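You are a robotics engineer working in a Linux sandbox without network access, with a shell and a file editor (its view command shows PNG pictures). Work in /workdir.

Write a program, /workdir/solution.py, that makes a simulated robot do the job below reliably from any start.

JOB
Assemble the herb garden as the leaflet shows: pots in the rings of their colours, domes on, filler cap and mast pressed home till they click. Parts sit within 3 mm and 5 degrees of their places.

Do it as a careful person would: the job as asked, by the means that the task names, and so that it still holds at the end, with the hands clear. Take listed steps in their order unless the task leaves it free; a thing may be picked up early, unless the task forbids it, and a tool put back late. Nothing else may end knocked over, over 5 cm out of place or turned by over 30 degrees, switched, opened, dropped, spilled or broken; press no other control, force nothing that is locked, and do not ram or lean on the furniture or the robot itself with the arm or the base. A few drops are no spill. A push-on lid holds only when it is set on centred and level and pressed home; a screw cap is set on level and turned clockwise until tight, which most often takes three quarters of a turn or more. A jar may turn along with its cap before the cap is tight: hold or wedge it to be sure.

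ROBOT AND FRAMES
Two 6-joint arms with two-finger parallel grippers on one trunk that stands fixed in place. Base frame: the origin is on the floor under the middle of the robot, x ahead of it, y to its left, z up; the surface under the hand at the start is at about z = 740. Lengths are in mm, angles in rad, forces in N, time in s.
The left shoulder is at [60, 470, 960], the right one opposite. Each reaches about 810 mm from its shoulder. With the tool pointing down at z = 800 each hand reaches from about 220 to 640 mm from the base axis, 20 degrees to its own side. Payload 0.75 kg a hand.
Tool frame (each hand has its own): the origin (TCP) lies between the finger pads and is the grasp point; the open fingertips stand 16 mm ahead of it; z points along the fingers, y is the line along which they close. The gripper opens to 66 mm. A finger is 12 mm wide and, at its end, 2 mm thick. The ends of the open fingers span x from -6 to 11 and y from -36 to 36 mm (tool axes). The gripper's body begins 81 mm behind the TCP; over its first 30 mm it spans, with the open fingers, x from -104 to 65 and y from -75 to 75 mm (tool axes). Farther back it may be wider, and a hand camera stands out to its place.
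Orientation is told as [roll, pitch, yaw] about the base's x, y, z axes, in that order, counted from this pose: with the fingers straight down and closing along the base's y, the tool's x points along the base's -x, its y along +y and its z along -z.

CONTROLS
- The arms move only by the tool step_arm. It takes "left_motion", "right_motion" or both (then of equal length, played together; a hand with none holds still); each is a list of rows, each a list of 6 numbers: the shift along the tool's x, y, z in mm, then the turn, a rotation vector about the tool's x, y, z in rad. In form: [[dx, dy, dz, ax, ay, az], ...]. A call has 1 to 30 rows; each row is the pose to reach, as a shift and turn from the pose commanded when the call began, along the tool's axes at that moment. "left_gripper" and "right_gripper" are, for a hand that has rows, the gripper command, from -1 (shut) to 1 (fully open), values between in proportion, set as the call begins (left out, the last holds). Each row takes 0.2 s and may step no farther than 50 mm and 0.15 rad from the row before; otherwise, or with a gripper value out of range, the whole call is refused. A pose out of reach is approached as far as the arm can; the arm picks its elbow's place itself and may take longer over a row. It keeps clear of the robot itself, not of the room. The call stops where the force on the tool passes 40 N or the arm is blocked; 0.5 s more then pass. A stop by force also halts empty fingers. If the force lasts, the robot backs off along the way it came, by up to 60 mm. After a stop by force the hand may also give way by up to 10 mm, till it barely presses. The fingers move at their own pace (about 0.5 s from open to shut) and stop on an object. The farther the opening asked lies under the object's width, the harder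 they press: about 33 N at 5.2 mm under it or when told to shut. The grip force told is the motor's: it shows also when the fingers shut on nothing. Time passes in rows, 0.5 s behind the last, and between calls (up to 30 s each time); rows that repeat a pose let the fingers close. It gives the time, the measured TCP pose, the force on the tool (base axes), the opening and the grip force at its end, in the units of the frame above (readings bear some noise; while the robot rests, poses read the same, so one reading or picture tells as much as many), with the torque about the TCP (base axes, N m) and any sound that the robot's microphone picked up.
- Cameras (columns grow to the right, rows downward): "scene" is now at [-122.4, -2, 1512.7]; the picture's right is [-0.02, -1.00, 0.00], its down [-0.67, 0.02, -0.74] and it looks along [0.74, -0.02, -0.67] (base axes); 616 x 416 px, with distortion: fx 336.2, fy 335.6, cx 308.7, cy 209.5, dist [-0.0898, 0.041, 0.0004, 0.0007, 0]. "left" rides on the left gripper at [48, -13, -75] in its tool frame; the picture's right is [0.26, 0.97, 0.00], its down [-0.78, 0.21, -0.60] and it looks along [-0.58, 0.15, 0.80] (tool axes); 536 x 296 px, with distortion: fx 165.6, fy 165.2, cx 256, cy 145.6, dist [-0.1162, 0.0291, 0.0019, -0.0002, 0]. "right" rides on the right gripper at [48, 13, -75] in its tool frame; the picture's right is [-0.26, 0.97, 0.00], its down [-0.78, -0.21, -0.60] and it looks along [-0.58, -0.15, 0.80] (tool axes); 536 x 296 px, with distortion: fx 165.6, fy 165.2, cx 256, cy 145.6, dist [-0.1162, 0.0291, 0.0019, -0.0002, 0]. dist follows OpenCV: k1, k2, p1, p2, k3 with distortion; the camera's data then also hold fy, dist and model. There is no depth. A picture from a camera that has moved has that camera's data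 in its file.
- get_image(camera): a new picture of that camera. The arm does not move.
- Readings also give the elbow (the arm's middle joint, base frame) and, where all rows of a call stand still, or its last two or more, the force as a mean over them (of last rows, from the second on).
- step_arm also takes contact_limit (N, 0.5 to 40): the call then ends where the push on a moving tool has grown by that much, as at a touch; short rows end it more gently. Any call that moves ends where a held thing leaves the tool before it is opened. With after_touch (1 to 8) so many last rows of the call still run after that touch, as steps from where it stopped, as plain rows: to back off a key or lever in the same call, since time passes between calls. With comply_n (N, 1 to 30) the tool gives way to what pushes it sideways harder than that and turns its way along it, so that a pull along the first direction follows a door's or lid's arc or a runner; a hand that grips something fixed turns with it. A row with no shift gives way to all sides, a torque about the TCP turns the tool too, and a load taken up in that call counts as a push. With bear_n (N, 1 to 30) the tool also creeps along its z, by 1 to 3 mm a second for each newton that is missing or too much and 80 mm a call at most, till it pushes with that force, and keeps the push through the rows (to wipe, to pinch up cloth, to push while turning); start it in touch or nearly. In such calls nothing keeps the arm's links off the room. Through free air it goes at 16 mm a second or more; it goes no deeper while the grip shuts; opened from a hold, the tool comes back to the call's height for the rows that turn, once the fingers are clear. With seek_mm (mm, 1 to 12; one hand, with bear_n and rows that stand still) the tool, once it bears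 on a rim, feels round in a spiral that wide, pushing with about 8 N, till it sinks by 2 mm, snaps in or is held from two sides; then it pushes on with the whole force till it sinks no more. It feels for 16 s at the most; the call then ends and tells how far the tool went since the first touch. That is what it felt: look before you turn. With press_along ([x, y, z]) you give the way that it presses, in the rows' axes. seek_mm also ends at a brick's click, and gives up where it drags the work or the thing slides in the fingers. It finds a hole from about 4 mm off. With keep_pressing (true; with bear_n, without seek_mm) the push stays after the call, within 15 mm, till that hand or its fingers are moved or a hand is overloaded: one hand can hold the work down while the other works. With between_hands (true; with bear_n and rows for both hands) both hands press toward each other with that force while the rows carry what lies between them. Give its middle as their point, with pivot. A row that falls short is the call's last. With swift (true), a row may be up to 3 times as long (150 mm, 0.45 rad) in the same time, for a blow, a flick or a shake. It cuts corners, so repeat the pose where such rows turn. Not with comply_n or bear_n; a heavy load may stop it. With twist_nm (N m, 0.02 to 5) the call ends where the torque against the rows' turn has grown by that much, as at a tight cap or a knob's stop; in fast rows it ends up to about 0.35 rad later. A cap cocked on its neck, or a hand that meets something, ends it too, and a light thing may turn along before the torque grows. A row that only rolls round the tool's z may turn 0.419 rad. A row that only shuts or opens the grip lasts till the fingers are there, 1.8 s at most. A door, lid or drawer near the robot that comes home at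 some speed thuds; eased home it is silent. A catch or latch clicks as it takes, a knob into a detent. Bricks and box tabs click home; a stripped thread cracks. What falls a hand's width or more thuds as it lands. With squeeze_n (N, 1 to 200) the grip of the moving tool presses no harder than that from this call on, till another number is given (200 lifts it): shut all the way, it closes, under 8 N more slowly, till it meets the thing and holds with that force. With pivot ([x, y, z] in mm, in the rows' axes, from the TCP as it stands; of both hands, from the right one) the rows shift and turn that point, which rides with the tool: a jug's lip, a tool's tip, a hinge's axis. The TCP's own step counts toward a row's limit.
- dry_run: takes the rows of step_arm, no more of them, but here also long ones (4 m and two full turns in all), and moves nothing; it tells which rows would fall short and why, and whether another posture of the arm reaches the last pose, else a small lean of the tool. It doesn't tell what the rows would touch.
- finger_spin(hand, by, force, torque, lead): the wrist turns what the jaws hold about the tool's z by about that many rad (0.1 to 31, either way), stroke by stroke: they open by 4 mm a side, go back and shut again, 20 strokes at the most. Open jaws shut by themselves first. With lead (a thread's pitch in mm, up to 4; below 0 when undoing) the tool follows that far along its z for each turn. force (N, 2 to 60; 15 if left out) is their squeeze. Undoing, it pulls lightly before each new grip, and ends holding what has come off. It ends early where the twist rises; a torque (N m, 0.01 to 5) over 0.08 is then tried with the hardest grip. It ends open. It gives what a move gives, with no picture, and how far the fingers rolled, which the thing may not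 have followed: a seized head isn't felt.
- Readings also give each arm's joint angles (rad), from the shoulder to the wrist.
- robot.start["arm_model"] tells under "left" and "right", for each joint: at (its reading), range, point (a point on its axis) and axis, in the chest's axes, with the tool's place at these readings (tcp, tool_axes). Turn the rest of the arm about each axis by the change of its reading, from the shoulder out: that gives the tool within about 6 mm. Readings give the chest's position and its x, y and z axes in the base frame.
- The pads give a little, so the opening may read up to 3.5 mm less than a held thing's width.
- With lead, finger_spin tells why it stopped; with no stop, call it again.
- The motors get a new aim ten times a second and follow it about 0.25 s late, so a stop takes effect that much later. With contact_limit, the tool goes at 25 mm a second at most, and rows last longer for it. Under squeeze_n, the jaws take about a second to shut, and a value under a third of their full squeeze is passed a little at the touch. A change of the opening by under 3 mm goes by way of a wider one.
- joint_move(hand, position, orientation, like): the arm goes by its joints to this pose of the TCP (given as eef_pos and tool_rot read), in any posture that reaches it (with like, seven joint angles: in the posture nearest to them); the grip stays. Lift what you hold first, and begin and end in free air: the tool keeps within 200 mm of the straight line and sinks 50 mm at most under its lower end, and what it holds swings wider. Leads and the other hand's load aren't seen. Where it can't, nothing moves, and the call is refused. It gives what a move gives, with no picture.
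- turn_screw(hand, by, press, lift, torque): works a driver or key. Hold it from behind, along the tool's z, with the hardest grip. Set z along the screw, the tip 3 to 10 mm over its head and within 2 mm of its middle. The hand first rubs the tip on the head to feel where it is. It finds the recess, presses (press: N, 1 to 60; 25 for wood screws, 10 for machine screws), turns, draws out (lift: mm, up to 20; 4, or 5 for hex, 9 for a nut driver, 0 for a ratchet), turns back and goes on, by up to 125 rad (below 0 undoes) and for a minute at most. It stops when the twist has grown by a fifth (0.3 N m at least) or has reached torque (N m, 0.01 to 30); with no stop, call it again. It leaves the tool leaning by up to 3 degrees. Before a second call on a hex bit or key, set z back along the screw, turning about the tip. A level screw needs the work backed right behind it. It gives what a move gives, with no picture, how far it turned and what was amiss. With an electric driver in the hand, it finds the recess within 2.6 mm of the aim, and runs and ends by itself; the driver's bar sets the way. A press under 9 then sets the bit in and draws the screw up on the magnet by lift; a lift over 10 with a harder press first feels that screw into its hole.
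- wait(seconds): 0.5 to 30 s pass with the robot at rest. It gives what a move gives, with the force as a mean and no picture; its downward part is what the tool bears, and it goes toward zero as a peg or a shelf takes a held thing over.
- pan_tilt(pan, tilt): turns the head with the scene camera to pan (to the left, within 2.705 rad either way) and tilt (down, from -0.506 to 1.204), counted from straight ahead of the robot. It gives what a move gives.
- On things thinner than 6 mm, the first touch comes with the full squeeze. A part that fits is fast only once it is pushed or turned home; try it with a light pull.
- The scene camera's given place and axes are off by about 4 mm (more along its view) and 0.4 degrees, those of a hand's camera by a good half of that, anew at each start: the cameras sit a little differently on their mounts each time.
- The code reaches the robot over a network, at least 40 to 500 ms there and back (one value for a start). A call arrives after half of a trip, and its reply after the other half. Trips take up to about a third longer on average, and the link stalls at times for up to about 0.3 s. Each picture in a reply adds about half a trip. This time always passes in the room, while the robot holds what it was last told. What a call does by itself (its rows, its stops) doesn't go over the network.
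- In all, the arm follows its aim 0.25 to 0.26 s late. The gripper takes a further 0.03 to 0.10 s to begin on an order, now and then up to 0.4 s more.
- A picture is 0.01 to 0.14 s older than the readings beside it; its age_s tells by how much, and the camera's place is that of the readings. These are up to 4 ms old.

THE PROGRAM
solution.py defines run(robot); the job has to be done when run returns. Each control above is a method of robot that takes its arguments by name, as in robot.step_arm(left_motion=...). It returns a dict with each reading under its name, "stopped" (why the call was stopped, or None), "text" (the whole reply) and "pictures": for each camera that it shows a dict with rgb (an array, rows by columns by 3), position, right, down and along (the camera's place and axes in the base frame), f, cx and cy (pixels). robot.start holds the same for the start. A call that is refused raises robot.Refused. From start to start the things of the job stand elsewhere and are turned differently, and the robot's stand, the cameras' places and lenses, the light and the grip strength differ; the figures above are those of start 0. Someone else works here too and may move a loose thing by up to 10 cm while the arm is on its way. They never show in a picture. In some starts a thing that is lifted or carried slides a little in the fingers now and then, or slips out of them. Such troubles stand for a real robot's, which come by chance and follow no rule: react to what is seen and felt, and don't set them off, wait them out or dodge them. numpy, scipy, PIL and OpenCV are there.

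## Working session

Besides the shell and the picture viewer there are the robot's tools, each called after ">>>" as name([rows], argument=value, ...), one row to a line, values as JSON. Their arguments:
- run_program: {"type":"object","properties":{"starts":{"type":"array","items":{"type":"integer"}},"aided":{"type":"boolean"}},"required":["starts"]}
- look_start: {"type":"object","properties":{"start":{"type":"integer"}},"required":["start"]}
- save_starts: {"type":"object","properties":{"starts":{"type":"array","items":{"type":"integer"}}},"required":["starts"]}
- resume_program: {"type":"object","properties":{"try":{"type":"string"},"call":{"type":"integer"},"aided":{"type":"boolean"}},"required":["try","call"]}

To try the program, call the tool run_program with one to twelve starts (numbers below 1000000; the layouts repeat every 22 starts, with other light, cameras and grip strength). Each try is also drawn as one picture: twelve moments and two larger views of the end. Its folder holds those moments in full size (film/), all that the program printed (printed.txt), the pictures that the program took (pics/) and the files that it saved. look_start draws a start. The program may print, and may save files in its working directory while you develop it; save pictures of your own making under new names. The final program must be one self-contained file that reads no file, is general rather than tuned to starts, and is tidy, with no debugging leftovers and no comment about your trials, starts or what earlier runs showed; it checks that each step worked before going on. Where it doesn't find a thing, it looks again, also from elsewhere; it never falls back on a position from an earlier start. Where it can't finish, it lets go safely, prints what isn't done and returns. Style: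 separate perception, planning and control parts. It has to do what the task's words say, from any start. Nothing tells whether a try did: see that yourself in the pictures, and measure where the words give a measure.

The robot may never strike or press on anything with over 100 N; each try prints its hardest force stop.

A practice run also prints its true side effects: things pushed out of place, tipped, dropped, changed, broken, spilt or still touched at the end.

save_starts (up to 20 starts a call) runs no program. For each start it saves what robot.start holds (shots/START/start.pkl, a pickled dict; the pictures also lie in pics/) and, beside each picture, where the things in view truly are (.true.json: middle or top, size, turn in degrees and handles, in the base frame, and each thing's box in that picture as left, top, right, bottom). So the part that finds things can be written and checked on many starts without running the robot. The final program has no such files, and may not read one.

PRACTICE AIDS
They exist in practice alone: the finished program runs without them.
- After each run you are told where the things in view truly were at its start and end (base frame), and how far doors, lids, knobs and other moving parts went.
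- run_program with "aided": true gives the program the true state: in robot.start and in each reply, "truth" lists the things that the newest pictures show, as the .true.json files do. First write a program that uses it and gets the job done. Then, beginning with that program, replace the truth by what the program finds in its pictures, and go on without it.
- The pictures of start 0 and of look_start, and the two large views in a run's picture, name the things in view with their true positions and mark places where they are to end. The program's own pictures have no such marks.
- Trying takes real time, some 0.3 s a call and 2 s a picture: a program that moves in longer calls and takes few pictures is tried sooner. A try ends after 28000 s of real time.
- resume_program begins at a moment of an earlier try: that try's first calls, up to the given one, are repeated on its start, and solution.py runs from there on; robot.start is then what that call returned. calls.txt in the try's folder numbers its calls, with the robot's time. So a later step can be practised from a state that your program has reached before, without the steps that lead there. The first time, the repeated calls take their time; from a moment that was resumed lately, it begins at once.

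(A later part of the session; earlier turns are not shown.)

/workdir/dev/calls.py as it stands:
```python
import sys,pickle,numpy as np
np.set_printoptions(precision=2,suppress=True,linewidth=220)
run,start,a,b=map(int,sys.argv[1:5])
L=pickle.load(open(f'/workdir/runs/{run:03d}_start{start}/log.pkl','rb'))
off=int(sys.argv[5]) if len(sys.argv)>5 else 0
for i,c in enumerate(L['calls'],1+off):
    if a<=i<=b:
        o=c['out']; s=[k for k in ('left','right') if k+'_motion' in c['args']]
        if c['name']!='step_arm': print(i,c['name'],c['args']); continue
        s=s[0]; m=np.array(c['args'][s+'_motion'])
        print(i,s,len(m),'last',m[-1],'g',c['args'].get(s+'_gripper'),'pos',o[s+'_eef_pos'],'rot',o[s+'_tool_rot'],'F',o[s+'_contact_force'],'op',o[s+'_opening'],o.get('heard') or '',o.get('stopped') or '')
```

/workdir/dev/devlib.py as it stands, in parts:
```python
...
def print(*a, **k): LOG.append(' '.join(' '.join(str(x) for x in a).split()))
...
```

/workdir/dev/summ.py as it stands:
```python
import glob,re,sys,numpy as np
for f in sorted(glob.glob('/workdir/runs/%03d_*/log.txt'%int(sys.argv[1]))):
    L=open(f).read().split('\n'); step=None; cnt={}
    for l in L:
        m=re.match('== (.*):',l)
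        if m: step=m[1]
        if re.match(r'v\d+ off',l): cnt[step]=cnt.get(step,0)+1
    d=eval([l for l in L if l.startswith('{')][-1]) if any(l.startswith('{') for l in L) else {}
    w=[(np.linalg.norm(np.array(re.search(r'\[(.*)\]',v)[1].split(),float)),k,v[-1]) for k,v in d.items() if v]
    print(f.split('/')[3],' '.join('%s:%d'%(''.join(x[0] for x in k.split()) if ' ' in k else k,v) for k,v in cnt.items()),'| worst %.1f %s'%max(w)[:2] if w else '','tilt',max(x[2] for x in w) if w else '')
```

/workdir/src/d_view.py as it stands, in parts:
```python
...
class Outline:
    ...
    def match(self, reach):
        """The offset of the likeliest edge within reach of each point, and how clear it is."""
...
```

```bash
cd /workdir; cat dev/devlib.py; cat dev/res.sh dev/build.sh
```

```text
# ---- development aids ----
import pickle, time, traceback, sys
np.set_printoptions(precision=2, suppress=True, linewidth=200)
VIEWS, CALLS, TAG = [], [], ['']
say = print
def wrap(angle, period=2 * np.pi): return (angle + period / 2) % period - period / 2
LOG = []
def print(*a, **k): LOG.append(' '.join(' '.join(str(x) for x in a).split()))
class Logged:
    def __init__(s, r): s.r = r; s.start = r.start; s.Refused = r.Refused
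    def __getattr__(s, name):
        def call(**k):
            o = getattr(s.r, name)(**k)
            CALLS.append(dict(name=name, args=k, tag=TAG[0], out={a: b for a, b in o.items() if a != 'pictures'}))
            if name == 'get_image' and k['camera'] == 'scene':
                VIEWS.append(dict(hand='scene', pic=o['pictures']['scene'], tag=TAG[0], truth=o.get('truth'), call=len(CALLS)))
            if name == 'get_image': s.last_image = o
            if name not in ('get_image',):
                ex = [l for l in o['text'].split('\n') if l.strip() and not l.startswith(('left_', 'right_', 'chest', 'head', 'time_s', 'truth', 'left joints', 'right joints'))]
                if ex or o.get('stopped'): print('   [%d %s]' % (CALL0[0] + len(CALLS), name), str(ex)[:200])
            return o
        return call
_look = Arm.look
def look(self):
    v = _look(self); o = self.link.robot.last_image
    VIEWS.append(dict(hand=self.side, pic=o['pictures'][self.side], tool=v.tool, read_q=self.read_q.copy(), mount=self.camera.mount, opening=self.opening, tag=TAG[0], truth=o.get('truth'), call=len(CALLS)))
    return v
Arm.look = look
def dump(extra=None):
    open('log.txt', 'w').write('\n'.join(LOG) + '\n')
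    pickle.dump(dict(views=VIEWS, calls=CALLS, extra=extra), open('log.pkl', 'wb'))
NAMES = {'herb trough': 'trough', 'pot deck': 'deck', 'grow lamp': 'lamp', 'lamp mast': 'mast', 'mast holder': 'holder', 'float gauge': 'float', 'filler cap': 'cap', 'basil pot': 'green pot', 'thyme pot': 'yellow pot', 'sage pot': 'purple pot', 'seedling dome': 'dome'}
def truth_poses(truth):
    out = {}; k = 0
    for t in truth:
        n = NAMES.get(t['name'])
        if n is None: continue
        if n == 'dome': n = list(RING_XY)[k] + ' dome'; k += 1
        T = upright(t['centre'][0], t['centre'][1], t['foot_top_z'][0], t['yaw'] * DEG)
        out[n] = T @ pose((0, {'trough': -18.5, 'lamp': 39.5}.get(n, 0), 0))
    return out
def deg(t): return np.r_[t[:3], t[3:] / DEG]

def wrap_print(cls, name, fn):
    old = getattr(cls, name)
    def new(self, *a, **k):
        r = old(self, *a, **k); fn(self, r, *a, **k); return r
    setattr(cls, name, new)
FITS = []
wrap_print(Arm, 'note', lambda self, r, reply: setattr(self, 'reply', reply))
_locate = locate
def locate(views, shape, prior):
    f = _locate(views, shape, prior); n = [k for k, s in SHAPES.items() if s is shape]
    if n and VIEWS:
        VIEWS[-1].setdefault('fits', []).append((n[0], f.T, f.support, f.count, prior.T)); FITS.append('%s %.2f/%d' % (n[0], f.support, f.count))
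    return f
def fits():
    s = ' | '.join(FITS); FITS.clear(); return s
def _m(self, r, **k):
    rel = self.offset(); arm = self.arm
    print('  v%d off' % (len(VIEWS) - 1), rel[:3, 3], 'rot', np.array([rel[0, 2], rel[1, 2], wrap(yaw_of(rel), 2 * np.pi / len(self.part.turns))]) / DEG, 'F', arm.reply[arm.side + '_contact_force'], fits(), true_offset(arm.link.robot.last_image.get('truth'), self.name))
def true_offset(truth, name):
    if not truth: return ''
    key = 'seedling dome' if 'dome' in name else [k for k, v in NAMES.items() if v == name][0]
    W = truth_poses(truth); ts = [t for t in truth if t['name'] == key]
    if 'trough' not in W or not ts: return ''
    S = W['trough']; chainl = []; n = name
    while n != 'trough': chainl.append(n); n = PARTS[n].base
    for n in chainl[::-1]: S = S @ PARTS[n].seat
    if name == 'lamp': S = S @ pose((0, -39.5, 0))
    t = min(ts, key=lambda t: norm(t['centre'] - S[:3, 3]))
    return 'TRUE %s tilt %s' % (apply(inv(S), t['centre']) - Z * t['size'][2] / 2, t['tilt'])
wrap_print(Fitting, 'measure', _m)
wrap_print(Job, 'close_in', lambda self, r, arm, name, grip, **k: print('  v%d close_in' % (len(VIEWS) - 1), name, deg(twist_between(r @ grip, arm.tool)), 'lean %.0f' % (np.arccos(-arm.tool[2, 2]) / DEG), fits()))
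wrap_print(Body, 'check_hold', lambda self, r, arm: print('  v%d holds' % (len(VIEWS) - 1), arm.cargo, 'opening', arm.opening, 'tilt %.1f' % (tilt_of(arm.tool @ arm.held) / DEG), 'slip', apply(r, PINCH) - PINCH, '%.1f' % (norm(rotvec(r[:3, :3])) / DEG), fits()))
wrap_print(Body, 'calibrate', lambda self, r: print('cal', [a.offsets / DEG for a in self.arms.values()], fits()[-250:], errors(self)))
wrap_print(Job, 'seen_offset', lambda self, r, name, eye: print('  v%d seated' % (len(VIEWS) - 1), None if r is None else deg(twist_between(np.eye(4), r)), fits()))
def errors(body):
    t = body.link.robot.last_image.get('truth')
    if not t: return ''
    W = truth_poses(t); out = []
    for n, T in body.layout.where.items():
        if n in W and n not in body.layout.fitted:
            R = min((W[m] for m in W if 'dome' in m), key=lambda R: norm(T - R)) if 'dome' in n else W[n]
            out.append('%s %.0f' % (n, norm((T - R)[:2, 3])))
    return ', '.join(out)
_search = search
def search(layout, view, screens, names):
    r = _search(layout, view, screens, names); fits(); print('  v%d search' % (len(VIEWS) - 1), names if len(names) < 10 else 'all', 'missing', r); return r
def _t(T): return '(%.0f %.0f %.0f) tilt %.0f' % (*T[:3, 3], tilt_of(T) / DEG)
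def _truth(job, name):
    key = 'seedling dome' if 'dome' in name else [k for k, v in NAMES.items() if v == name][0]
    return [(t['centre'], t['tilt']) for t in job.link.robot.last_image.get('truth') or [] if t['name'] == key]
wrap_print(Body, 'inspect', lambda self, r, name: print('  inspected', name, SHAPES[name].middle(self.layout.where[name]), _t(self.layout.where[name]), 'TRUE', _truth(self, name)))
wrap_print(Job, 'put_down', lambda self, r, arm: print('  put down', [(n, _t(T)) for n, T in self.layout.where.items() if n in self.layout.handled and n not in self.layout.fitted], 'lean %.0f' % (np.arccos(-arm.tool[2, 2]) / DEG)))
def report(job):
    t = job.link.robot.get_image(camera='scene').get('truth')
    return {n: true_offset(t, n) for n in job.layout.fitted} if t else {}
CALL0 = [0]
def save_state(job, key):
    d = dict(layout=job.layout.__dict__, arms={s: {k: v for k, v in a.__dict__.items() if k not in ('link', 'camera', 'reply')} for s, a in job.arms.items()},
             cams={s: {k: v for k, v in a.camera.__dict__.items() if k != 'masks'} for s, a in job.arms.items()}, call=CALL0[0] + len(CALLS),
             body={k: v for k, v in job.body.__dict__.items() if k not in ('link', 'arms', 'layout')})
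    open('state_%s.pkl' % key.replace(' ', '_'), 'wb').write(pickle.dumps(d)); print('== %s: call %d, t=%.0f' % (key, d['call'], max([0] + [c['out'].get('time_s', 0) for c in CALLS[-6:]])))
def load_state(robot, path):
    d = pickle.load(open(path, 'rb')); job = Job.__new__(Job); body = job.body = Body.__new__(Body); body.head = Body.HEAD_POSES[0]; body.head_mount = np.eye(4); body.__dict__.update(d.get('body', {}))
    job.link = body.link = Link(robot); job.layout = body.layout = Layout(); job.layout.__dict__.update(d['layout']); job.arms = body.arms = {}; CALL0[0] = d['call']
    for s in d['arms']:
        a = job.arms[s] = Arm.__new__(Arm); a.__dict__.update(d['arms'][s]); a.link = job.link; job.link.arms.append(a); a.camera = HandCamera.__new__(HandCamera); a.camera.__dict__.update(d['cams'][s]); a.camera.masks = {}; a.reply = {}
    return job
JOB = [None]; COUNT = {}
_attempt, _survey, _recover = Job.attempt, Body.survey, Job.recover
def attempt(self, title, step):
    JOB[0] = self; TAG[0] = title.split(' the')[0]; return _attempt(self, title, step)
def survey(self, *a, **k):
    n = COUNT[TAG[0]] = COUNT.get(TAG[0], -1) + 1; save_state(JOB[0], TAG[0] + str(n or '')); _survey(self, *a, **k); fits()
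def recover(self, regrip):
    say(LOG[-1][:150]); print('SETBACK', fits(), '' if sys.exc_info()[0] is Setback else traceback.format_exc()[-600:]); _recover(self, regrip)
Job.attempt, Body.survey, Job.recover = attempt, survey, recover
def run(robot):
    robot = Logged(robot); t0 = time.time()
    try:
        if RESUME:
            job = load_state(robot, '/workdir/runs/%s/state_%s.pkl' % (RESUME[0], RESUME[1].replace(' ', '_'))); steps = job.steps()
            if 'HOOK' in globals(): HOOK(job)
            steps = steps[[RESUME[1].startswith(t.split(' the')[0]) for t, _ in steps].index(True):][:RESUME[2] if len(RESUME) > 2 else 99]
            say('done' if all(job.attempt(*s) for s in steps) else 'FAILED')
        else:
            job = Job(robot); job.assemble(); say(LOG[-1])
        print(report(job))
    except Exception: print(traceback.format_exc()); say('CRASH', traceback.format_exc()[-200:])
    print('real %.0f s' % (time.time() - t0)); dump()
wrap_print(Fitting, 'insert', lambda self, r, aim: print('  INSERT', self.name, r))
_press = Arm.press
def press(self, depth, newtons):
    a = self.tool; _press(self, depth, newtons); print('  PRESS %.1f %d moved' % (depth, newtons), apply(self.tool, FINGERTIP) - apply(a, FINGERTIP), 'F', self.reply[self.side + '_contact_force'], self.link.catch)
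Arm.press = press
#!/bin/bash
# res.sh [RUNDIR step [nsteps]] : builds the dev solution, with resume if given
cd /workdir/dev
if [ -n "$1" ]; then echo "RESUME = ('$1', '$2', ${3:-99})" > cfg.py; grep "== $2:" ../runs/$1/log.txt; else echo "RESUME = None" > cfg.py; fi
./build.sh devlib.py cfg.py
#!/bin/bash
# build.sh [dev files...] -> solution.py
cd /workdir; cat src/[a-z]_*.py > solution.py
for f in "$@"; do cat dev/$f >> solution.py; done
python -m py_compile solution.py && wc -l solution.py
```

```bash
cd /workdir; for f in runs/03[1245]_start*/log.txt; do echo -n "$(echo $f | cut -d/ -f2) "; python3 - "$f" <<'E'
import sys,re
t=open(sys.argv[1]).read()
out=[]
for sec in re.split(r'\n== ',t):
    k=sec.split(':')[0]
    if re.match(r'(cap|mast|lamp|pressing)',k):
        s=''
        for l in sec.split('\n'):
            if l.startswith('INSERT'): s+='I' if 'True' in l else 'x'
            if l.startswith('PRESS'): s+='P' if l.endswith('shut') else 'p'
        out.append(k.replace('pressing ','+')+':'+s)
print(' '.join(out))
E
done
```

```text
031_start319 cap:I mast:I lamp:I
031_start325 cap:I mast:I +home: lamp:I
031_start326 cap:I mast:I lamp:I
031_start327 cap:I mast:I lamp:xI
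031_start328 cap:I mast:I lamp:I
031_start329 cap:I
031_start330 cap:I mast:I lamp:xxI
031_start331 cap:I mast:I lamp:xI
031_start332 cap:I mast:I lamp: lamp1:I
031_start333 cap:I
031_start334 cap:I mast:xxxxI mast1: mast2: mast3: mast4: mast5:
031_start335 cap:I mast:I lamp:I
032_start0 cap:I mast:I lamp:xI
032_start325 cap:I mast:I lamp:I
032_start329 cap:I mast:I lamp:I
032_start333 cap:I mast:I lamp:I
032_start334 cap:I mast: mast1:xxxxxxx mast2:I lamp:I
032_start336 cap:I mast:I lamp:I
032_start337 cap:I mast:I lamp:I
032_start338 cap:I mast:I lamp:xI
032_start339 cap:I mast:xxxI +home: lamp:I
032_start340 cap:I mast:I mast1:I lamp:I
032_start341 cap:I mast:I +home: lamp:I
032_start342 cap:I mast:xI lamp:I
034_start345 cap:IP +cap:P mast:IppP +mast:P lamp: lamp1:I +lamp:P
034_start346 cap:IP +cap:P mast:IP +mast:P lamp:I +lamp:P
034_start347 cap: cap1:IP +cap:P mast:xxIP +mast:P lamp:xI +lamp:P
034_start348 cap:IP +cap:P mast:IP +mast:P lamp:I +lamp:P
034_start349 cap:IP +cap:P mast:IP +mast:P lamp:I +lamp:P
034_start350 cap:IP +cap:P mast:IP +mast:P lamp:I +lamp:P
034_start351 cap:IP +cap:P mast:xIP +mast:P lamp:I +lamp:P
034_start352 cap:IP +cap:P mast:xxIP +mast:P lamp:I +lamp:P
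034_start353 cap:IP +cap:P mast:IP +mast:P lamp:I +lamp:P
034_start354 cap:IP +cap:P mast:IP +mast:P lamp:I +lamp:P
034_start355 cap:IP +cap:P mast:IP +mast:P lamp:I +lamp:P
034_start357 cap:IP +cap:P mast:xxIP +mast:P lamp:I +lamp:P
035_start359 cap:IP +cap:P mast:IP +mast:P lamp:I +lamp:P
035_start360 cap:IP +cap:P mast:IP +mast:P lamp:I +lamp:P
035_start361 cap:IP +cap:P mast:IP +mast:P lamp:I +lamp:P
035_start363 cap:IP +cap:P mast:IP +mast:P lamp:xI +lamp:P
035_start364 cap:IP +cap:P mast:xxIP +mast:P lamp:I +lamp:P
035_start365 cap:IP +cap:P mast:IP +mast:P lamp:xI +lamp:P
035_start366 cap:IP +cap:P mast:IP +mast:P lamp:xI +lamp:P
035_start367 cap:IP +cap:P mast:IP +mast:P lamp:I +lamp:P
035_start368 cap:IP +cap:P mast:IP +mast:P lamp:I +lamp:P
035_start369 cap:IP +cap:P mast:IP +mast:P lamp: lamp1: lamp2: lamp3:I +lamp:P
035_start370 cap:xIP +cap:P mast:Ipppppp mast1: mast2: mast3: mast4: mast5:
035_start371 cap:IP +cap:P mast:IP +mast:P lamp:I +lamp:P
```

```bash
cd /workdir; cat src/i_choices.py; sed -n '/^class Part/,$p' src/c_parts.py
```

```text
HOVER = 22.0
REGRASPS = 4


def backed(tool, distance):
    """The pose on the way in to a grip, which runs between straight down and along the fingers."""
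    return shifted(tool, distance * unit(Z - tool[:3, 2]))


def effort(side, poses, room, opening):
    """How awkward the poses are for the arm; infinite if one is out of reach or touches something."""
    postures = [posture(side, poses[0])]
    if postures[0] is None or follow(side, postures[0], straight(poses[0], poses[-1])) is None:
        return np.inf
    postures += [posture(side, tool, postures[0]) for tool in poses[1:]]
    if any(q is None for q in postures):
        return np.inf
    gap = room.gaps([arm_balls(side, q, opening) for q in postures]).min()
    if gap < 0.5:
        return np.inf
    q, wrist_bend = postures[0], min(abs(q[4]) for q in postures)
    strain = (max(max(stretch(side, tool) for tool in poses) - 540, 0) / 25) ** 2 + (max(q[1] - 1.02, 0) / 0.06) ** 2
    return strain + 8 * np.exp(-gap / 4) + 0.4 * (q[3] ** 2 + q[5] ** 2) + 0.1 / wrist_bend ** 2


def easiest(options, cost):
    """The least cost and the option that has it."""
    costs = [cost(option) for option in options]
    return min(costs), options[int(np.argmin(costs))]


def taking_effort(side, tool, room, opening):
    return effort(side, [tool, lifted(tool, 45), backed(tool, 20), backed(tool, 45), backed(tool, 70)], room, opening)


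def best_turn(part, seat, held, room):
    """The effort and the turn of the part with which it is best set on its seat."""
    def cost(turn):
        tool = seat @ turn @ inv(held)
        return effort(part.hand, [tool, backed(tool, 20), backed(tool, 50), lifted(tool, part.entry + HOVER)],
                      room, grip_width(part.shape, inv(held)) + 8)

    return easiest(part.turns, cost)


def best_grip(part, lies, seat, room):
    """The effort and the tool's pose in the part's frame that serve best both to take it and to set it."""
    plans = []
    for rank, grip in enumerate(part.grips):
        opening = grip_width(part.shape, grip) + 12
        taking, turn = easiest(part.turns, lambda t: taking_effort(part.hand, lies @ t @ grip, room, opening))
        plans.append((0.4 * rank + taking + best_turn(part, seat, inv(grip), room)[0], turn @ grip))
        if plans[-1][0] < 0.4 * rank + 1.0:
            break
    return min(plans, key=lambda plan: plan[0])


def best_touch(side, point, room):
    """The effort and the tool's pose with which the shut fingertips best come down on the point."""
    tools = [leaning(point, bearing(side, point), lean * DEG) @ pose(-FINGERTIP) for lean in (15, 25, 35, 45)]
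    return easiest(tools, lambda tool: taking_effort(side, tool, room, 0))


def best_viewpoint(side, target, distance, turn, lean, room):
    """A clear viewpoint near the one that is turned so far from the arm's own bearing."""
    def candidate(change):
        extra_turn, extra_lean, extra_distance = change
        return viewpoint(side, target, distance + extra_distance,
                         bearing(side, target) + turn + extra_turn * DEG, lean + extra_lean * DEG)

    def cost(change):
        q = posture(side, candidate(change))
        gap = -1 if q is None else room.gaps([arm_balls(side, q, 66)])[0]
        return np.inf if gap < 12 else norm(np.divide(change, (15, 10, 20))) + max(30 - gap, 0) / 4

    for leans in ((0, -10, 10, 20), (-25, -40, -55)):
        least, change = easiest(list(itertools.product((0, -15, 15, -30, 30), leans, (0, 20, 45, 80))), cost)
        if least < np.inf:
            return candidate(change)
    return None


def clear_spots(side, room, count=4):
    """The roomiest spots of the table within easy reach, some way apart."""
    spots = np.array([SHOULDER[side] * (1, 1, 0) + (reach * np.cos(angle), reach * np.sin(angle), TABLE_Z + 20)
                      for reach in (430, 480, 380, 530, 330, 580) for angle in np.arange(-1.1, 1.15, 0.1)])
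    spots, chosen = spots[np.abs(spots[:, 1]) < 450], []
    for spot in spots[np.argsort(-clearance(room.things, spots, 100.0), kind="stable")]:
        if all(norm(spot - other) > 110 for other in chosen):
            chosen.append(spot)
    return chosen[:count]


class Regrasp:
    """Plans how a part that cannot be fitted as it lies is set down anew, several times over if need be.

    For each grip and each place on the table it works out the effort that still lies ahead from there.
    """

    def __init__(self, part, seat, room):
        self.part, self.room, self.grips = part, room, part.grips + part.spare_grips
        outline = part.shape.hull_points()
        stops = [(upright(*spot[:2], 0, yaw * DEG) @ part.shape.resting(tilt), 5 + 2 * rank)
                 for spot in clear_spots(part.hand, room) for yaw in range(0, 360, 30)
                 for rank, tilt in enumerate(part.tilts)]
        stops = [stop for stop in stops if clearance(room.things, apply(stop[0], outline)).min() > 20]
        self.places, tolls = [place for place, _ in stops], [toll for _, toll in stops]
        quarter_turns = part.turns[::max(len(part.turns) // 4, 1)]
        reaching = np.reshape([self.best_tool(place, grip, quarter_turns[:4 if abs(place[2, 2]) < 0.9 else 1])[0]
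                               for place in self.places for grip in self.grips], (-1, len(self.grips)))
        self.after_grip = np.r_[[rank / 2 + best_turn(part, seat, inv(grip), room)[0]
                                 for rank, grip in enumerate(part.grips)], [np.inf] * len(part.spare_grips)]
        for _ in range(REGRASPS):
            self.after_place = tolls + (reaching + self.after_grip).min(1)
            self.after_grip = np.vstack([self.after_grip, reaching + self.after_place[:, None]]).min(0)

    def best_tool(self, place, grip, turns):
        """The effort and the tool's pose with which the part is best gripped like that at the place."""
        tools = [place @ turn @ grip for turn in turns]
        from_above = [tool for tool in tools if tool[2, 2] < -0.4 and abs(tool[2, 1]) < 0.55]
        if not from_above:
            return np.inf, None
        opening = grip_width(self.part.shape, grip) + 12
        return easiest(from_above, lambda tool: taking_effort(self.part.hand, tool, self.room, opening))

    def next_grip(self, lies):
        """The tool's pose in the part's frame by which to take it, or None."""
        options = [self.best_tool(lies, grip, self.part.turns) for grip in self.grips]
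        costs = self.after_grip + [cost for cost, _ in options]
        return inv(lies) @ options[costs.argmin()][1] if costs.min() < np.inf else None

    def next_place(self, held):
        """The place where to set the held part down and the tool's pose for it; any place, if none leads on.

        Where the fingers would meet the table first, they let go just above it.
        """
        best, least = (None, None), np.inf
        places = sorted(zip(self.places, self.after_place.clip(0, 200)), key=lambda pair: pair[1])
        for drop, (place, ahead) in itertools.product((0, 8), places):
            if ahead + 10 * drop < least:
                cost, tool = self.best_tool(lifted(place, drop), inv(held), self.part.turns)
                if ahead + 10 * drop + cost < least:
                    best, least = (place, tool), ahead + 10 * drop + cost
        return best


def farthest_reach(trough):
    """The most that an arm must stretch to fit a part with the trough standing there."""
    where, most = {"trough": trough}, 0.0
    for name, part in PARTS.items():
        where[name] = where[part.base] @ part.seat
        above = lifted(where[name], part.entry + HOVER)
        turns = part.turns[::max(len(part.turns) // 8, 1)]
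        most = max(most, min(stretch(part.hand, above @ turn @ grip) for turn in turns for grip in part.grips[:2]))
    return most


def best_trough_place(start, things):
    """Where to draw the trough so that both arms reach all of it and it touches nothing on its way."""
    outline = TROUGH.hull_points()

    def cost(goal):
        twist = twist_between(start, goal)
        return (max(farthest_reach(goal) - 545, 0) / 10) ** 2 + norm(twist[:3]) / 80 + (twist[5] / (15 * DEG)) ** 2

    def crowding(goal):
        way = np.vstack([apply(T, outline) for T in straight(start, goal, 40)])
        return (max(22 - clearance(things, way).min(), 0) / 4) ** 2

    goals = [upright(x, y, TABLE_Z, yaw * DEG)
             for x in range(360, 431, 14) for y in range(-50, 31, 10) for yaw in range(-114, -83, 6)]
    best, least = start, cost(start)
    for own, goal in sorted(((cost(goal), goal) for goal in goals), key=lambda pair: pair[0]):
        if own < least and own + crowding(goal) < least:
            best, least = goal, own + crowding(goal)
    return best
class Part:
    """How a part is held and where it goes.

    It looks the same after a turn by 1 / folds, sits at `seat` on its base,
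    first meets the base when it is `entry` above that seat, and is lined up `clear` above that.
    Where it hides its seat from the hand that holds it, the other hand watches: `watch` gives
    the point to look at, and the headings and leans (degrees) of the viewpoints, all counted from the seat.
    A tight part without a lead-in goes in corner first: `corner` gives that corner's
    x and y, and how far above the seat it meets the hole. A `loose` part has to be centred by hand.
    It can rest on the table at the `tilts` (degrees about its x axis, the steadiest first);
    the `spare_grips` serve only to move it or to turn it over.
    """

    def __init__(self, shape, hand, grips, folds, base, seat, entry, clear=4, watch=None, corner=None,
                 loose=False, clicks=False, tilts=(0,), spare_grips=()):
        self.shape, self.hand, self.grips = shape, hand, grips
        self.turns = [upright(0, 0, 0, 2 * np.pi * k / folds) for k in range(folds)]
        self.base, self.seat, self.entry, self.clear = base, pose(seat), entry, clear
        self.watch, self.corner, self.loose, self.clicks = watch, corner, loose, clicks
        self.tilts, self.spare_grips = tilts, list(spare_grips)


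def grip_width(shape, grip):
    return shape.width_at(apply(grip, PINCH), grip[:3, 1])


ROUND = 24
# The deck settles against the trough's left and rear walls; pots and domes make up for that within their play.
POT_XY = {colour: (x + 0.6, y - 0.35) for colour, (x, y) in RING_XY.items()}
PARTS = {
    "float": Part(FLOAT, "right", grips_at((0, 0, 70), (20, 30, 10, 40, 50)), ROUND, "trough", (*GAUGE_XY, 10), 12,
                  tilts=(0, 99, 90), spare_grips=both_rolls((0, 0, 11), (40, 52, 62, 95))),
    "deck": Part(DECK, "left", grips_at((*HANDLE_XY, 18), (15, 25, 5, 35)), 1, "trough", (0, 0, LEDGE_Z), 30,
                 watch=((80, 10, 15), (131, 35), (181, 28)), corner=(132, 62, 10),
                 spare_grips=both_rolls((*HANDLE_XY, 18), (15, 35, 55), np.pi) + grips_at((*HANDLE_XY, 18), (45, 55))),
    "cap": Part(CAP, "right", grips_at((0, 0, 12), (15, 25, 5, 35, 45)), ROUND, "deck", (*NECK_XY, 6.3), 12,
                loose=True, clicks=True, tilts=(0, 90, 180),
                spare_grips=both_rolls((0, 0, 11), (35, 55)) + both_rolls((0, 0, 8.5), (90,))
                + both_rolls((0, 0, 6), (125, 145))),
    **{colour + " pot": Part(POTS[colour], "right", grips_at((0, 0, 57.5), (20, 30, 10, 40, 50)), ROUND,
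                             "deck", (*xy, -40), 46, loose=True, tilts=(0, 80),
                             spare_grips=both_rolls((0, 0, 50), (35, 50, 65, 80))) for colour, xy in POT_XY.items()},
    **{colour + " dome": Part(DOME, "right", grips_at((0, 0, 22), (25, 35, 15, 45, 5)), ROUND,
                              "deck", (*xy, 10.7), 8, corner=(-16, 16, 8), loose=True, tilts=(0, 180, 90),
                              spare_grips=both_rolls((0, 0, 16), (35, 55, 90, 125, 145)))
       for colour, xy in POT_XY.items()},
    "mast": Part(MAST, "right", grips_at((0, 0, 170), (45, 40, 50)) + grips_at((-3, 0, 170), (58,)), 4,
                 "trough", (*SOCKET_XY, 22), 50, clear=7, watch=((0, 0, 58), (23, 35), (76, 30)), clicks=True,
                 tilts=(90, 0), spare_grips=both_rolls((-3, 0, 115), (70, 90, 110))),
    "lamp": Part(LAMP, "left", grips_at((0, -30.5, 13.5), (45, 40, 49, 35), np.pi / 2)
                 + grips_at((-32, -74.5, 11), (35, 42, 25)), 1, "mast", (0, 0, TENON_Z), 30,
                 watch=((0, 0, 15), (128, 32), (202, 32)), tilts=(0, -90, 170),
                 spare_grips=both_rolls((0, -30.5, 5), (135, 145, 190), np.pi / 2)
                 + both_rolls((0, -33.5, 12), (0, 20), np.pi / 2) + grips_at((0, -33.5, 14), (55,), np.pi / 2)),
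}
SHAPES = {"trough": TROUGH, "leaflet": LEAFLET, "holder": HOLDER, **{name: part.shape for name, part in PARTS.items()}}
```

```bash
cd /workdir; awk '/== lamp:/{f=1} f' runs/035_start369/log.txt | cut -c1-230 | head -70; cd dev; python calls.py 35 370 550 554 | cut -c1-260
```

```text
== lamp: call 397, t=805
v180 close_in lamp [-0.15 -0.2 0.84 -0.21 0.16 -0.21] lean 40 lamp 0.90/162 | lamp 0.93/171 | lamp 0.84/149
v181 holds lamp opening 0.0 tilt 0.2 slip [23.4 0.7 31.44] 0.3 lamp 0.06/7 | lamp 0.15/15 | lamp 0.85/109 | lamp 0.85/110
[408 step_arm] ['stopped in row 1 (left hand): the held thing left the tool; the commanded pose is now the measured one']
lamp, attempt 1: stopped in row 1 (left hand): the held thing left the tool; the commanded pose is now the measured one
SETBACK
v182 holds lamp opening 0.0 tilt 0.2 slip [ 0.13 -0.16 0.72] 0.1 lamp 0.85/110
== lamp1: call 413, t=836
v183 search ['trough', 'holder'] missing []
v184 holds lamp opening 0.0 tilt 1.4 slip [-0. -0. 0.] 0.0 lamp 0.22/27 | lamp 0.31/43
lamp, attempt 2: the lamp is not seen in the hand
SETBACK trough 0.75/90 | mast 0.82/161 | lamp 0.14/28 | lamp 0.21/36
v186 holds lamp opening 0.0 tilt 1.4 slip [-0. -0. 0.] 0.0 lamp 0.11/12 | lamp 0.20/28
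== lamp2: call 427, t=872
v187 search ['trough', 'holder'] missing []
v188 holds lamp opening 0.0 tilt 0.9 slip [-0. -0. 0.] 0.0 lamp 0.23/30 | lamp 0.26/33
lamp, attempt 3: the lamp is not seen in the hand
SETBACK trough 0.86/100 | mast 0.79/156 | lamp 0.13/26 | lamp 0.19/34
v190 holds lamp opening 0.0 tilt 0.9 slip [-0. -0. 0.] 0.0 lamp 0.15/17 | lamp 0.23/29
v191 holds lamp opening 0.0 tilt 1.7 slip [-0. -0. 0.] 0.0 lamp 0.09/11 | lamp 0.22/25 | lamp 0.25/31
put down [('lamp', '(481 400 756) tilt 90')] lean 50
== lamp3: call 447, t=925
v192 search ['trough', 'holder', 'lamp'] missing []
v193 search ['lamp'] missing []
inspected lamp [679.98 273.06 755. ] (718 266 740) tilt 0 TRUE [([672.0, 283.0, 755.0], 0)]
v197 close_in lamp [ 0.6 0.07 -0.4 0.22 0.06 0.25] lean 40 lamp 0.91/156 | lamp 0.93/162 | lamp 0.84/145 | lamp 0.82/143
v198 holds lamp opening 23.3 tilt 0.6 slip [-1.14 0.09 -0.6 ] 0.4 lamp 0.92/118
v199 holds lamp opening 23.3 tilt 3.2 slip [ 0.42 -0.59 -0. ] 2.8 lamp 0.83/111
v200 off [ 2.5 0.51 44.8 ] rot [ 0.1 0.19 -0.12] F [0.0, 0.5, -1.1] trough 0.79/81 | mast 0.86/156 | lamp 0.94/160 TRUE [ 2.04 0.95 43. ] tilt 1
v201 off [ 0.83 1.28 43.31] rot [ 0.35 0.1 -0.06] F [-0.2, 0.5, -1.2] trough 0.82/144 | mast 0.84/160 | lamp 0.72/120 | lamp 0.72/120 TRUE [ 2.04 0.95 42. ] tilt 1
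v202 holds lamp opening 23.3 tilt 1.3 slip [-0.14 -0.21 -0.01] 0.4 lamp 0.81/110
v203 off [-1.19 1.23 32.91] rot [ 1.24 0.01 -0.03] F [3.7, -7.4, 0.1] trough 0.76/130 | mast 0.91/157 | lamp 0.71/124 | lamp 0.71/124 TRUE [ 0.79 1.61 32. ] tilt 2
v204 off [-0.74 0.7 32.43] rot [ 0.7 -0.13 0.04] F [4.0, -8.5, -0.5] trough 0.75/128 | mast 0.81/149 | lamp 0.71/124 | lamp 0.70/123 TRUE [ 1.08 0.66 31. ] tilt 1
v205 off [-1.31 -0.43 35.25] rot [ 0.44 -0.21 0.02] F [2.6, -7.9, 0.6] trough 0.77/130 | mast 0.87/157 | lamp 0.70/123 | lamp 0.71/123 TRUE [ 0.42 -0.59 34. ] tilt 1
v206 off [-1.04 0.06 37.53] rot [ 0.19 -0.41 0. ] F [3.5, -6.1, -0.6] trough 0.75/129 | mast 0.87/159 | lamp 0.70/119 | lamp 0.70/119 TRUE [ 0.13 0.36 36. ] tilt 1
v207 off [-1.31 0.1 37.67] rot [-0.05 -0.22 0.24] F [3.3, -5.4, -0.2] trough 0.82/79 | mast 0.88/159 | lamp 0.93/168 TRUE [ 0.13 0.36 36. ] tilt 1
v208 off [-1.3 0.39 39.39] rot [-0.08 -0.24 0.15] F [2.2, -3.8, -0.6] trough 0.84/84 | mast 0.87/153 | lamp 0.90/161 TRUE [ 0.13 0.36 38. ] tilt 1
v209 off [-0.51 -0.03 36.95] rot [-0.1 -0.4 -0.13] F [2.8, -5.7, 0.7] trough 0.65/59 | mast 0.86/150 | lamp 0.90/164 TRUE [ 0.42 -0.59 36. ] tilt 1
v210 off [-0.3 -0.74 36.71] rot [ 0.07 -0.58 -0.14] F [1.6, -4.5, -0.1] trough 0.83/143 | mast 0.89/157 | lamp 0.69/119 | lamp 0.70/121 TRUE [ 0.42 -0.59 35. ] tilt 1
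v211 holds lamp opening 23.3 tilt 1.5 slip [-0.03 0.1 0.09] 0.2 lamp 0.83/112
v212 off [ 0.06 0.21 19.2 ] rot [ 0.64 -0.58 -0.21] F [0.1, -1.1, 1.7] trough 0.78/134 | mast 0.84/138 | lamp 0.68/127 | lamp 0.67/126 TRUE [ 1.08 0.66 17. ] tilt 1
v213 holds lamp opening 23.3 tilt 1.1 slip [ 0.05 -0.11 -0.24] 0.2 lamp 0.75/104 | lamp 0.74/104 | lamp 0.76/105
v214 off [0.22 0.33 2.37] rot [ 0.16 -0.48 0.52] F [-2.2, 0.4, 2.6] trough 0.81/116 | mast 0.91/118 | lamp 0.73/121 | lamp 0.72/120 TRUE [1.08 0.66 0. ] tilt 1
INSERT lamp True
v215 seated [-0.86 -0.12 -0.24 1.41 -0.19 -0.13] trough 0.80/109 | mast 0.91/115 | lamp 0.78/164 | lamp 0.78/164
== pressing lamp: call 497, t=1042
v221 close_in lamp [-0.59 1.11 0.99 0.15 -0.24 0. ] lean 35 trough 0.00/0 | mast 0.00/0 | lamp 0.94/117 | trough 0.00/0 | mast 0.90/27 | lamp 0.90/128 | trough 0.00/0 | mast 0.86/36 | lamp 0.91/128 | trough 0.00/0 | mast 0.87/35 |
PRESS 7.0 16 moved [ 1.31 1.66 -5.3 ] F [1.1, 0.5, 11.1] shut
The herb garden is assembled.
{'float': 'TRUE [ 0.35 -0.51 0. ] tilt 0', 'deck': 'TRUE [0.19 0.78 0. ] tilt 0', 'cap': 'TRUE [-0.12 0.88 0.2 ] tilt 0', 'green pot': 'TRUE [-0.44 0.82 -0.5 ] tilt 0', 'yellow pot': 'TRUE [-0.93 2.03 -0.5 ] tilt 0', 'purple pot':
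real 655 s
550 get_image {'camera': 'right'}
551 right 8 last [-70.64 -15.99   5.95   0.04   0.01   0.06] g None pos [454.0, 23.0, 924.0] rot [-0.729, -1.424, 0.487] F [4.1, 6.9, -14.2] op 17.7  
552 left 18 last [ 191.45  -42.97 -312.56   -0.59    0.64   -1.33] g 1.0 pos [346.3, 469.7, 1028.3] rot [0.011, -0.04, 0.015] F [1.7, -0.4, -2.0] op 65.9  
553 right 24 last [  -0.54 -476.16  101.68    0.88    0.08    0.05] g None pos [452.0, 17.8, 929.4] rot [-0.772, -1.407, 0.515] F [-3.1, -8.2, 0.0] op 17.8  stopped in row 5 (right hand): the arm was blocked; the commanded pose is now the measured one
554 get_image {'camera': 'scene'}
```

```bash
cd /workdir/dev; python ends.py 35; python summ.py 35
```

```text
[{'name': 'herb trough', 'centre': [373.0, -25.0, 776.0], 'size': [280.0, 177.0, 72.0], 'yaw': -108.0, 'tilt': 0, 'foot_top_z': [740.0, 812.0]}, {'name': 'float gauge', 'centre': [351.0, -127.0, 791.0], 'size': [30.0, 30.0, 82.0], 'yaw': -81.0, 'tilt': 0, 'foot_top_z': [750.0, 832.0]}]
035_start359 deck(-1.0,0.5) gp(-1.6,0.8) gd(-1.6,0.8) yp(-1.6,1.8) yd(-1.6,0.8) pp(-1.6,0.8) pd(-1.6,0.8) cap(-1.0,0.5) mast(0.0,-0.5)
035_start360 deck(0.6,1.2) gp(1.0,2.0) gd(1.2,1.0) yp(0.5,1.6) yd(1.5,1.8) pp(1.0,1.4) pd(1.8,2.6) cap(0.9,0.3) float(1.0,-0.4) mast(0.5,0.1)
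035_start361 deck(0.1,1.0) gp(0.3,0.4) gd(0.3,0.4) yp(0.6,1.5) yd(1.0,0.6) pp(-0.5,0.8) pd(-0.9,1.7) cap(0.5,1.1) mast(-0.0,-0.6)
035_start363 deck(-0.0,0.5) gp(0.4,-0.2) gd(0.4,-0.2) yp(-0.6,0.8) yd(0.4,-0.2) pp(0.4,-0.2) pd(1.4,0.8) cap(-0.0,0.5) mast(-1.0,-0.5)
035_start364 deck(-1.1,0.6) gp(-2.9,1.8) gd(-2.9,1.8) yp(-2.6,1.7) yd(-2.6,1.7) pp(-2.3,1.6) pd(-1.3,2.0) cap(-1.1,1.1) mast(0.8,0.4)
035_start365 deck(-0.8,0.6) gp(-1.4,1.8) gd(-1.4,1.8) yp(-1.6,1.6) yd(-1.2,0.7) pp(-1.8,1.3) pd(-1.4,0.4) cap(-1.3,0.3) mast(0.9,-0.2)
035_start366 deck(-0.8,0.6) gp(-1.0,0.9) gd(-0.1,1.3) yp(-0.3,1.1) yd(-0.3,1.1) pp(-0.9,1.7) pd(-0.5,0.8) cap(-0.4,0.7) float(0.4,-0.1) mast(-0.0,-0.6)
035_start367 deck(-0.0,1.5) gp(0.4,0.8) gd(-0.6,0.8) yp(0.4,0.8) yd(-0.6,0.8) pp(0.4,1.8) pd(-0.6,1.8) cap(-0.0,1.5) float(0.0,0.5) mast(0.0,0.5)
035_start368 deck(-1.2,1.5) gp(-2.3,1.4) gd(-1.9,0.5) yp(-1.6,1.6) yd(-1.6,1.6) pp(-3.1,1.8) pd(-2.2,2.2) cap(-0.8,1.6) mast(-1.4,-0.1)
035_start369 deck(0.2,0.8) gp(-0.4,0.8) gd(0.5,1.1) yp(-0.9,2.0) yd(0.3,1.4) pp(-0.8,1.3) pd(-1.1,2.3) cap(-0.1,0.9) float(0.3,-0.5) mast(0.8,-0.2)
035_start370 deck(-0.5,0.6) gp(-0.9,-0.7) gd(-0.0,-0.3) yp(-1.1,0.2) yd(-0.2,0.6) pp(-0.9,0.2) pd(-0.9,0.2) cap(-0.1,1.2) mast(19.4,2.4)
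035_start371 deck(0.5,0.1) gp(-0.6,0.0) gd(-0.6,0.0) yp(-1.2,0.7) yd(-0.8,-0.2) pp(-0.9,1.7) pd(-0.5,0.8) cap(-0.4,0.7) mast(-0.0,-0.6)
deck [-0.33  0.81] [0.62 0.41] max 1.1
green pot [-0.75  0.84] [1.13 0.8 ] max 2.3
green dome [-0.55  0.78] [1.14 0.66] max 2.5
yellow pot [-0.83  1.29] [0.95 0.52] max 1.8
yellow dome [-0.47  0.89] [1.13 0.63] max 2.2
purple pot [-0.92  1.21] [1.13 0.63] max 2.3
purple dome [-0.66  1.38] [1.12 0.78] max 2.7
lamp [-36.78   7.88] [123.28  26.17] max 418.0
cap [-0.32  0.85] [0.63 0.42] max 1.3
mast [1.66 0.03] [5.39 0.81] max 17.9
green d-p [ 0.2  -0.06] [0.52 0.43] max 1.2
yellow d-p [ 0.36 -0.4 ] [0.6  0.52] max 1.4
purple d-p [0.26 0.18] [0.59 0.74] max 1.3
float [ 0.43 -0.13] [0.36 0.4 ] max 0.8
035_start359 float:14 deck:5 cap:6 gp:15 yp:13 pp:9 gd:10 yd:17 pd:6 mast:9 lamp:9 | worst 2.5 yellow pot tilt 2
035_start360 float:9 deck:10 cap:7 gp:5 yp:4 pp:5 gd:9 yd:5 pd:8 mast:8 lamp:9 | worst 3.2 purple dome tilt 2
035_start361 float:4 deck:6 cap:8 gp:5 yp:9 pp:8 gd:8 yd:5 pd:7 mast:9 lamp:6 | worst 2.0 purple dome tilt 2
035_start363 float:4 deck:5 cap:5 gp:4 yp:4 pp:5 gd:6 yd:4 pd:11 mast:7 lamp:14 | worst 1.6 purple dome tilt 2
035_start364 float:5 deck:5 cap:14 gp:4 yp:4 pp:4 gd:27 yd:17 pd:7 mast:32 lamp:16 | worst 3.4 green pot tilt 2
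035_start365 float:5 deck:11 cap:6 gp:11 yp:3 pp:4 gd:7 yd:8 pd:7 mast:12 lamp:12 | worst 2.4 green pot tilt 2
035_start366 float:5 deck:6 cap:8 gp:4 yp:6 pp:6 gd:5 yd:5 pd:6 mast:13 lamp:11 | worst 2.0 purple pot tilt 2
035_start367 float:3 deck:5 cap:4 gp:4 yp:3 pp:4 gd:5 yd:7 pd:5 mast:9 lamp:7 | worst 2.0 purple pot tilt 2
035_start368 float:4 deck:5 cap:11 gp:5 yp:9 pp:10 gd:6 yd:8 pd:18 mast:9 lamp:7 | worst 3.7 purple pot tilt 2
035_start369 float:4 deck:6 cap:4 gp:10 yp:7 pp:7 gd:11 yd:11 pd:11 mast:8 lamp3:12 | worst 2.5 purple dome tilt 2
035_start370 float:40 deck:6 cap:10 gp:14 yp:3 pp:10 gd:23 yd:7 pd:5 mast:24 | worst 1.2 yellow pot tilt 0
035_start371 float:4 deck:4 cap:4 gp:6 yp:8 pp:4 gd:3 yd:9 pd:11 mast:15 lamp:7 | worst 2.0 purple pot tilt 2
```

```bash
cd /workdir/dev; python ends.py 34 | tail -n 14; python ends.py 31 32 | tail -n 14; cat ends.py; sed -n 1,135p ../src/c_parts.py
```

```text
deck [-0.67  0.43] [0.5  0.62] max 1.1
green pot [-1.8   1.13] [0.64 0.95] max 1.7
green dome [-1.83  0.63] [0.84 1.24] max 3.2
yellow pot [-1.64  0.95] [0.83 0.62] max 1.4
yellow dome [-1.33  0.56] [0.86 0.96] max 2.0
purple pot [-1.58  0.87] [0.74 0.85] max 2.2
purple dome [-1.49  0.79] [0.62 1.05] max 2.1
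lamp [-0.09 -0.25] [0.58 0.54] max 1.3
cap [-0.93  0.28] [0.61 0.94] max 2.0
mast [-0.   -0.21] [0.54 0.39] max 1.0
green d-p [-0.03 -0.51] [0.88 0.74] max 2.0
yellow d-p [ 0.32 -0.39] [0.6  0.75] max 1.5
purple d-p [ 0.09 -0.08] [0.64 0.91] max 2.1
float [-0.04 -0.09] [0.08 0.59] max 0.9
[{'name': 'herb trough', 'centre': [373.0, -25.0, 776.0], 'size': [280.0, 177.0, 72.0], 'yaw': -108.0, 'tilt': 0, 'foot_top_z': [740.0, 812.0]}, {'name': 'float gauge', 'centre': [351.0, -127.0, 791.0], 'size': [30.0, 30.0, 82.0], 'yaw': -81.0, 'tilt': 0, 'foot_top_z': [750.0, 832.0]}]
from base import *
import os
cache='/workdir/dev/ends.pkl'; C=pickle.load(open(cache,'rb')) if os.path.exists(cache) else {}
for r in sys.argv[1:]:
    for d in sorted(glob.glob('/workdir/runs/%03d_*'%int(r))):
        if d not in C and os.path.exists(d+'/log.pkl'):
            L=pickle.load(open(d+'/log.pkl','rb')); C[d]=[v['truth'] for v in L['views'] if v['hand']=='scene'][-1]
pickle.dump(C,open(cache,'wb'))
print(list(C.values())[0][:2])
R={}
for d,t in C.items():
    if int(d.split('/')[-1][:3]) not in map(int,sys.argv[1:]): continue
    W=tposes(t); 
    if 'trough' not in W: continue
    rel={}
    for n,T in W.items():
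        p=apply(inv(W['trough']),T[:3,3])
        if 'dome' in n: n=min(RING_XY,key=lambda c:abs(RING_XY[c][0]-p[0]))+' dome'
        if n in PARTS:
            S=np.eye(4); m=n
            while m!='trough': S=PARTS[m].seat@S; m=PARTS[m].base
            rel[n]=(p-S[:3,3])[:2]
    for c in RING_XY: rel[c+' d-p']=rel[c+' dome']-rel[c+' pot']
    for n,v in rel.items(): R.setdefault(n,[]).append(v)
    print(d[-12:],' '.join('%s(%.1f,%.1f)'%(n[0]+n.split()[-1][0] if ' ' in n else n,*rel[n]) for n in ['deck','green pot','green dome','yellow pot','yellow dome','purple pot','purple dome','cap','float','mast'] if n in rel))
for n,v in R.items(): v=np.array(v); print(n,v.mean(0),v.std(0),'max %.1f'%np.linalg.norm(v-v.mean(0),axis=1).max())


# A finger as convex pieces in the tool frame, with y counted outward from its pad.
FINGER = [
    Solid([(x, y, 15.6) for x in (-1.2, 8.4) for y in (0, 3.2)]
          + [(x, y, z) for x, z in ((-25, -52), (20, -40)) for y in (5.5, 26.5)]),
    Solid([(16 + 10.5 * np.cos(a), y, -50 + 10.5 * np.sin(a))
           for a in np.arange(12) * np.pi / 6 for y in (6.5, 26.6)]),
    box((-18.5, 19), (7, 26.5), (-85, -45)),
]


def finger_outline(opening):
    """The straight stretches of both fingers' outlines, as a hand's camera sees them."""
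    shape = Shape(2.0)
    stretches = [((-1.24, -0.27, 15), (-23.81, 5.95, -48), (-1, -0.5, 0)),
                 ((-0.24, -0.27, 15.71), (7.7, -0.27, 15.71), (0, -1, 0)),
                 ((8.7, 3.04, 15), (16.29, 18.1, -22), (1, 0, 0.3)),
                 ((-18.14, 7.3, -59), (-18.14, 7.3, -66), (-1, -0.5, 0)),
                 ((25.52, 14, -44), (25.52, 25, -44), (1, 0, 1))]
    for mirror in ((1, 1, 1), (1, -1, 1)):
        for a, b, outward in stretches:
            shape.line((a + Y * opening / 2) * mirror, (b + Y * opening / 2) * mirror,
                       np.multiply(outward, mirror), "dark")
    return shape


RIM_Z = 72.0
LEDGE_Z = 62.0
GAUGE_XY = (104.0, 30.0)
SOCKET_XY = (0.0, 88.0)
NECK_XY = (104.0, -28.0)
RING_XY = {"green": (-92.0, 14.0), "yellow": (-26.0, 14.0), "purple": (40.0, 14.0)}
DECK_TOP = 6.0
HANDLE_XY = (-26.0, -40.0)
TENON_Z = 200.0


def trough_shape():
    shape = Shape(4.0)
    shape.rectangle((-140, 140), (-70, 70), RIM_Z, "rim", corner=10)
    shape.rectangle((-133, 133), (-63, 63), RIM_Z, "bright", side=-1, corner=3)
    shape.rectangle((-140, 140), (-70, 70), 0, "pale", corner=10, weight=0.5)
    shape.line((-19, 107, RIM_Z), (19, 107, RIM_Z), Y, "rim")
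    shape.rectangle((-8.5, 8.5), (79.5, 96.5), RIM_Z, "bright", side=-1, weight=2)
    shape.circle(16.2, 22.4, "bright", side=-1, centre=GAUGE_XY, weight=0.5)
    shape.circle(19.2, 22.4, "bright", centre=GAUGE_XY, weight=0.5)
    for side in (1, -1):
        shape.line((19 * side, 72, RIM_Z), (19 * side, 107, RIM_Z), side * X, "rim")
        for thickness, top in ((7, RIM_Z), (13, LEDGE_Z)):
            shape.solids += [box((140 * side, (140 - thickness) * side), (-70, 70), (0, top)),
                             box((-140, 140), (70 * side, (70 - thickness) * side), (0, top))]
    shape.solids += [box((-139, 139), (-69, 69), (-1, 3)), box((-19, 19), (70, 107), (0, RIM_Z))]
    along = np.linspace(-130, 130, 7)
    shape.mark("pale", 2, lattice(along, (-60, -20, 20, 60), (RIM_Z,)), lattice(along, (-66,), (12,)))
    shape.mark("table", 1, lattice(along, (-86,), (0,)), lattice((-156, 156), (-20, 20, 60), (RIM_Z,)))
    shape.mark("table", 0.3, lattice((-120, -80, -45, 45, 80, 120), (84,), (RIM_Z,)))
    return shape


def deck_shape():
    shape = Shape(4.0)
    shape.block((-132.3, 132.3), (-62.1, 62.1), (0.7, DECK_TOP), "pale")
    for colour, centre in RING_XY.items():
        shape.circle(32, DECK_TOP + 0.3, colour, centre=centre)
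        shape.circle(24.9, DECK_TOP + 0.3, colour, side=-1, centre=centre, weight=0.5)
    shape.circle(6.9, DECK_TOP, "bright", side=-1, centre=GAUGE_XY, weight=2)
    shape.circle(9, 18, "bright", side=-1, centre=NECK_XY, weight=2)
    shape.circle(12.9, DECK_TOP, "dark", centre=NECK_XY)
    x, y = HANDLE_XY
    shape.solids += [box((x - 30, x + 30), (y - 6, y + 6), (DECK_TOP, 30)),
                     lathe([(12.6, DECK_TOP), (12.6, 15), (11, 18)], NECK_XY)]
    along = np.linspace(-122, 122, 7)
    shape.mark("pale", 2, lattice(along, (-54, -30, 55), (DECK_TOP,)), lattice((84, 122), (0, 30), (DECK_TOP,)))
    shape.mark("table", 1, lattice(along, (-76, 76), (0,)), lattice((-146, 146), (-45, 0, 45), (0,)))
    shape.mark("pale", -1, *(hoop(14, DECK_TOP, centre) for centre in RING_XY.values()))
    return shape


def pot_shape(colour):
    shape = Shape(2.5)
    shape.circle(27.5, 57.5, "any")
    shape.circle(24.5, 58, "dark")
    shape.circle(27.5, 46, "any", weight=0.5)
    shape.circle(19.2, 0, colour)
    shape.flank((27.5, 46), (27.5, 57.5), colour)
    shape.flank((19.2, 0), (23.1, 46), colour)
    shape.solids += [lathe([(27.5, 46), (27.5, 58)]), lathe([(19.2, 0), (23.1, 46)]),
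                     lathe([(8, 58), (15, 63), (15, 70), (8, 75)])]
    shape.mark(colour, 2, hoop(12, 4))
    shape.mark(colour, 1, hoop(25, 50))
    shape.mark(colour, -2, hoop(62, 30))
    return shape


def cap_shape():
    shape = Shape(2.0)
    shape.circle(18, 0, "blue")
    shape.circle(13.7, 0, "dark", weight=2)
    shape.circle(17.5, 17, "any")
    shape.flank((18, 0), (18, 16), "blue")
    shape.solids += [lathe([(18, 0), (18, 16), (17.5, 17)])]
    shape.mark("blue", 1, hoop(12, 4), hoop(12, 14))
    shape.mark("blue", -1, hoop(36, 9))
    return shape


def float_shape():
    shape = Shape(2.0)
    shape.circle(15, 0, "orange")
    shape.circle(15, 18, "any")
    shape.flank((15, 0), (15, 18), "orange")
    shape.flank((5, 18), (5, 66), "any")
    shape.flank((5, 66), (5, 78), "orange")
    shape.solids += [lathe([(15, 0), (15, 18)]), lathe([(5, 0), (5, 82)])]
    shape.mark("orange", 2, hoop(9, 5))
    shape.mark("pale", 1, lattice((0,), (0,), (36, 44, 52)))
    shape.mark("orange", 1, (0, 0, 74))
    shape.mark("orange", -2, hoop(34, 9))
    return shape


def dome_shape():
    shape = Shape(2.0)
    shape.circle(8.7, 43, "bright", weight=1.5)
    shape.circle(8.7, 39.3, "bright")
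    shape.circle(24, 8, "bright")
    shape.circle(20.3, 8, "bright", side=-1)
    shape.circle(22.6, 0, "any", weight=0.3)
    shape.solids += [lathe([(23.5, 8), (23.5, 26), (8, 39)]), lathe([(8.7, 39.3), (8.7, 43)])]
    shape.mark("glint", 1, hoop(3, 42))
    shape.mark("glint", 1, hoop(23, 9))
    shape.mark("glint", -1, hoop(31, 9))
    shape.mark("table", 0.5, hoop(46, 20))
    return shapeTraceback (most recent call last):
  File "/workdir/dev/ends.py", line 23, in <module>
    for c in RING_XY: rel[c+' d-p']=rel[c+' dome']-rel[c+' pot']
                                    ~~~^^^^^^^^^^^
KeyError: 'green dome'
```

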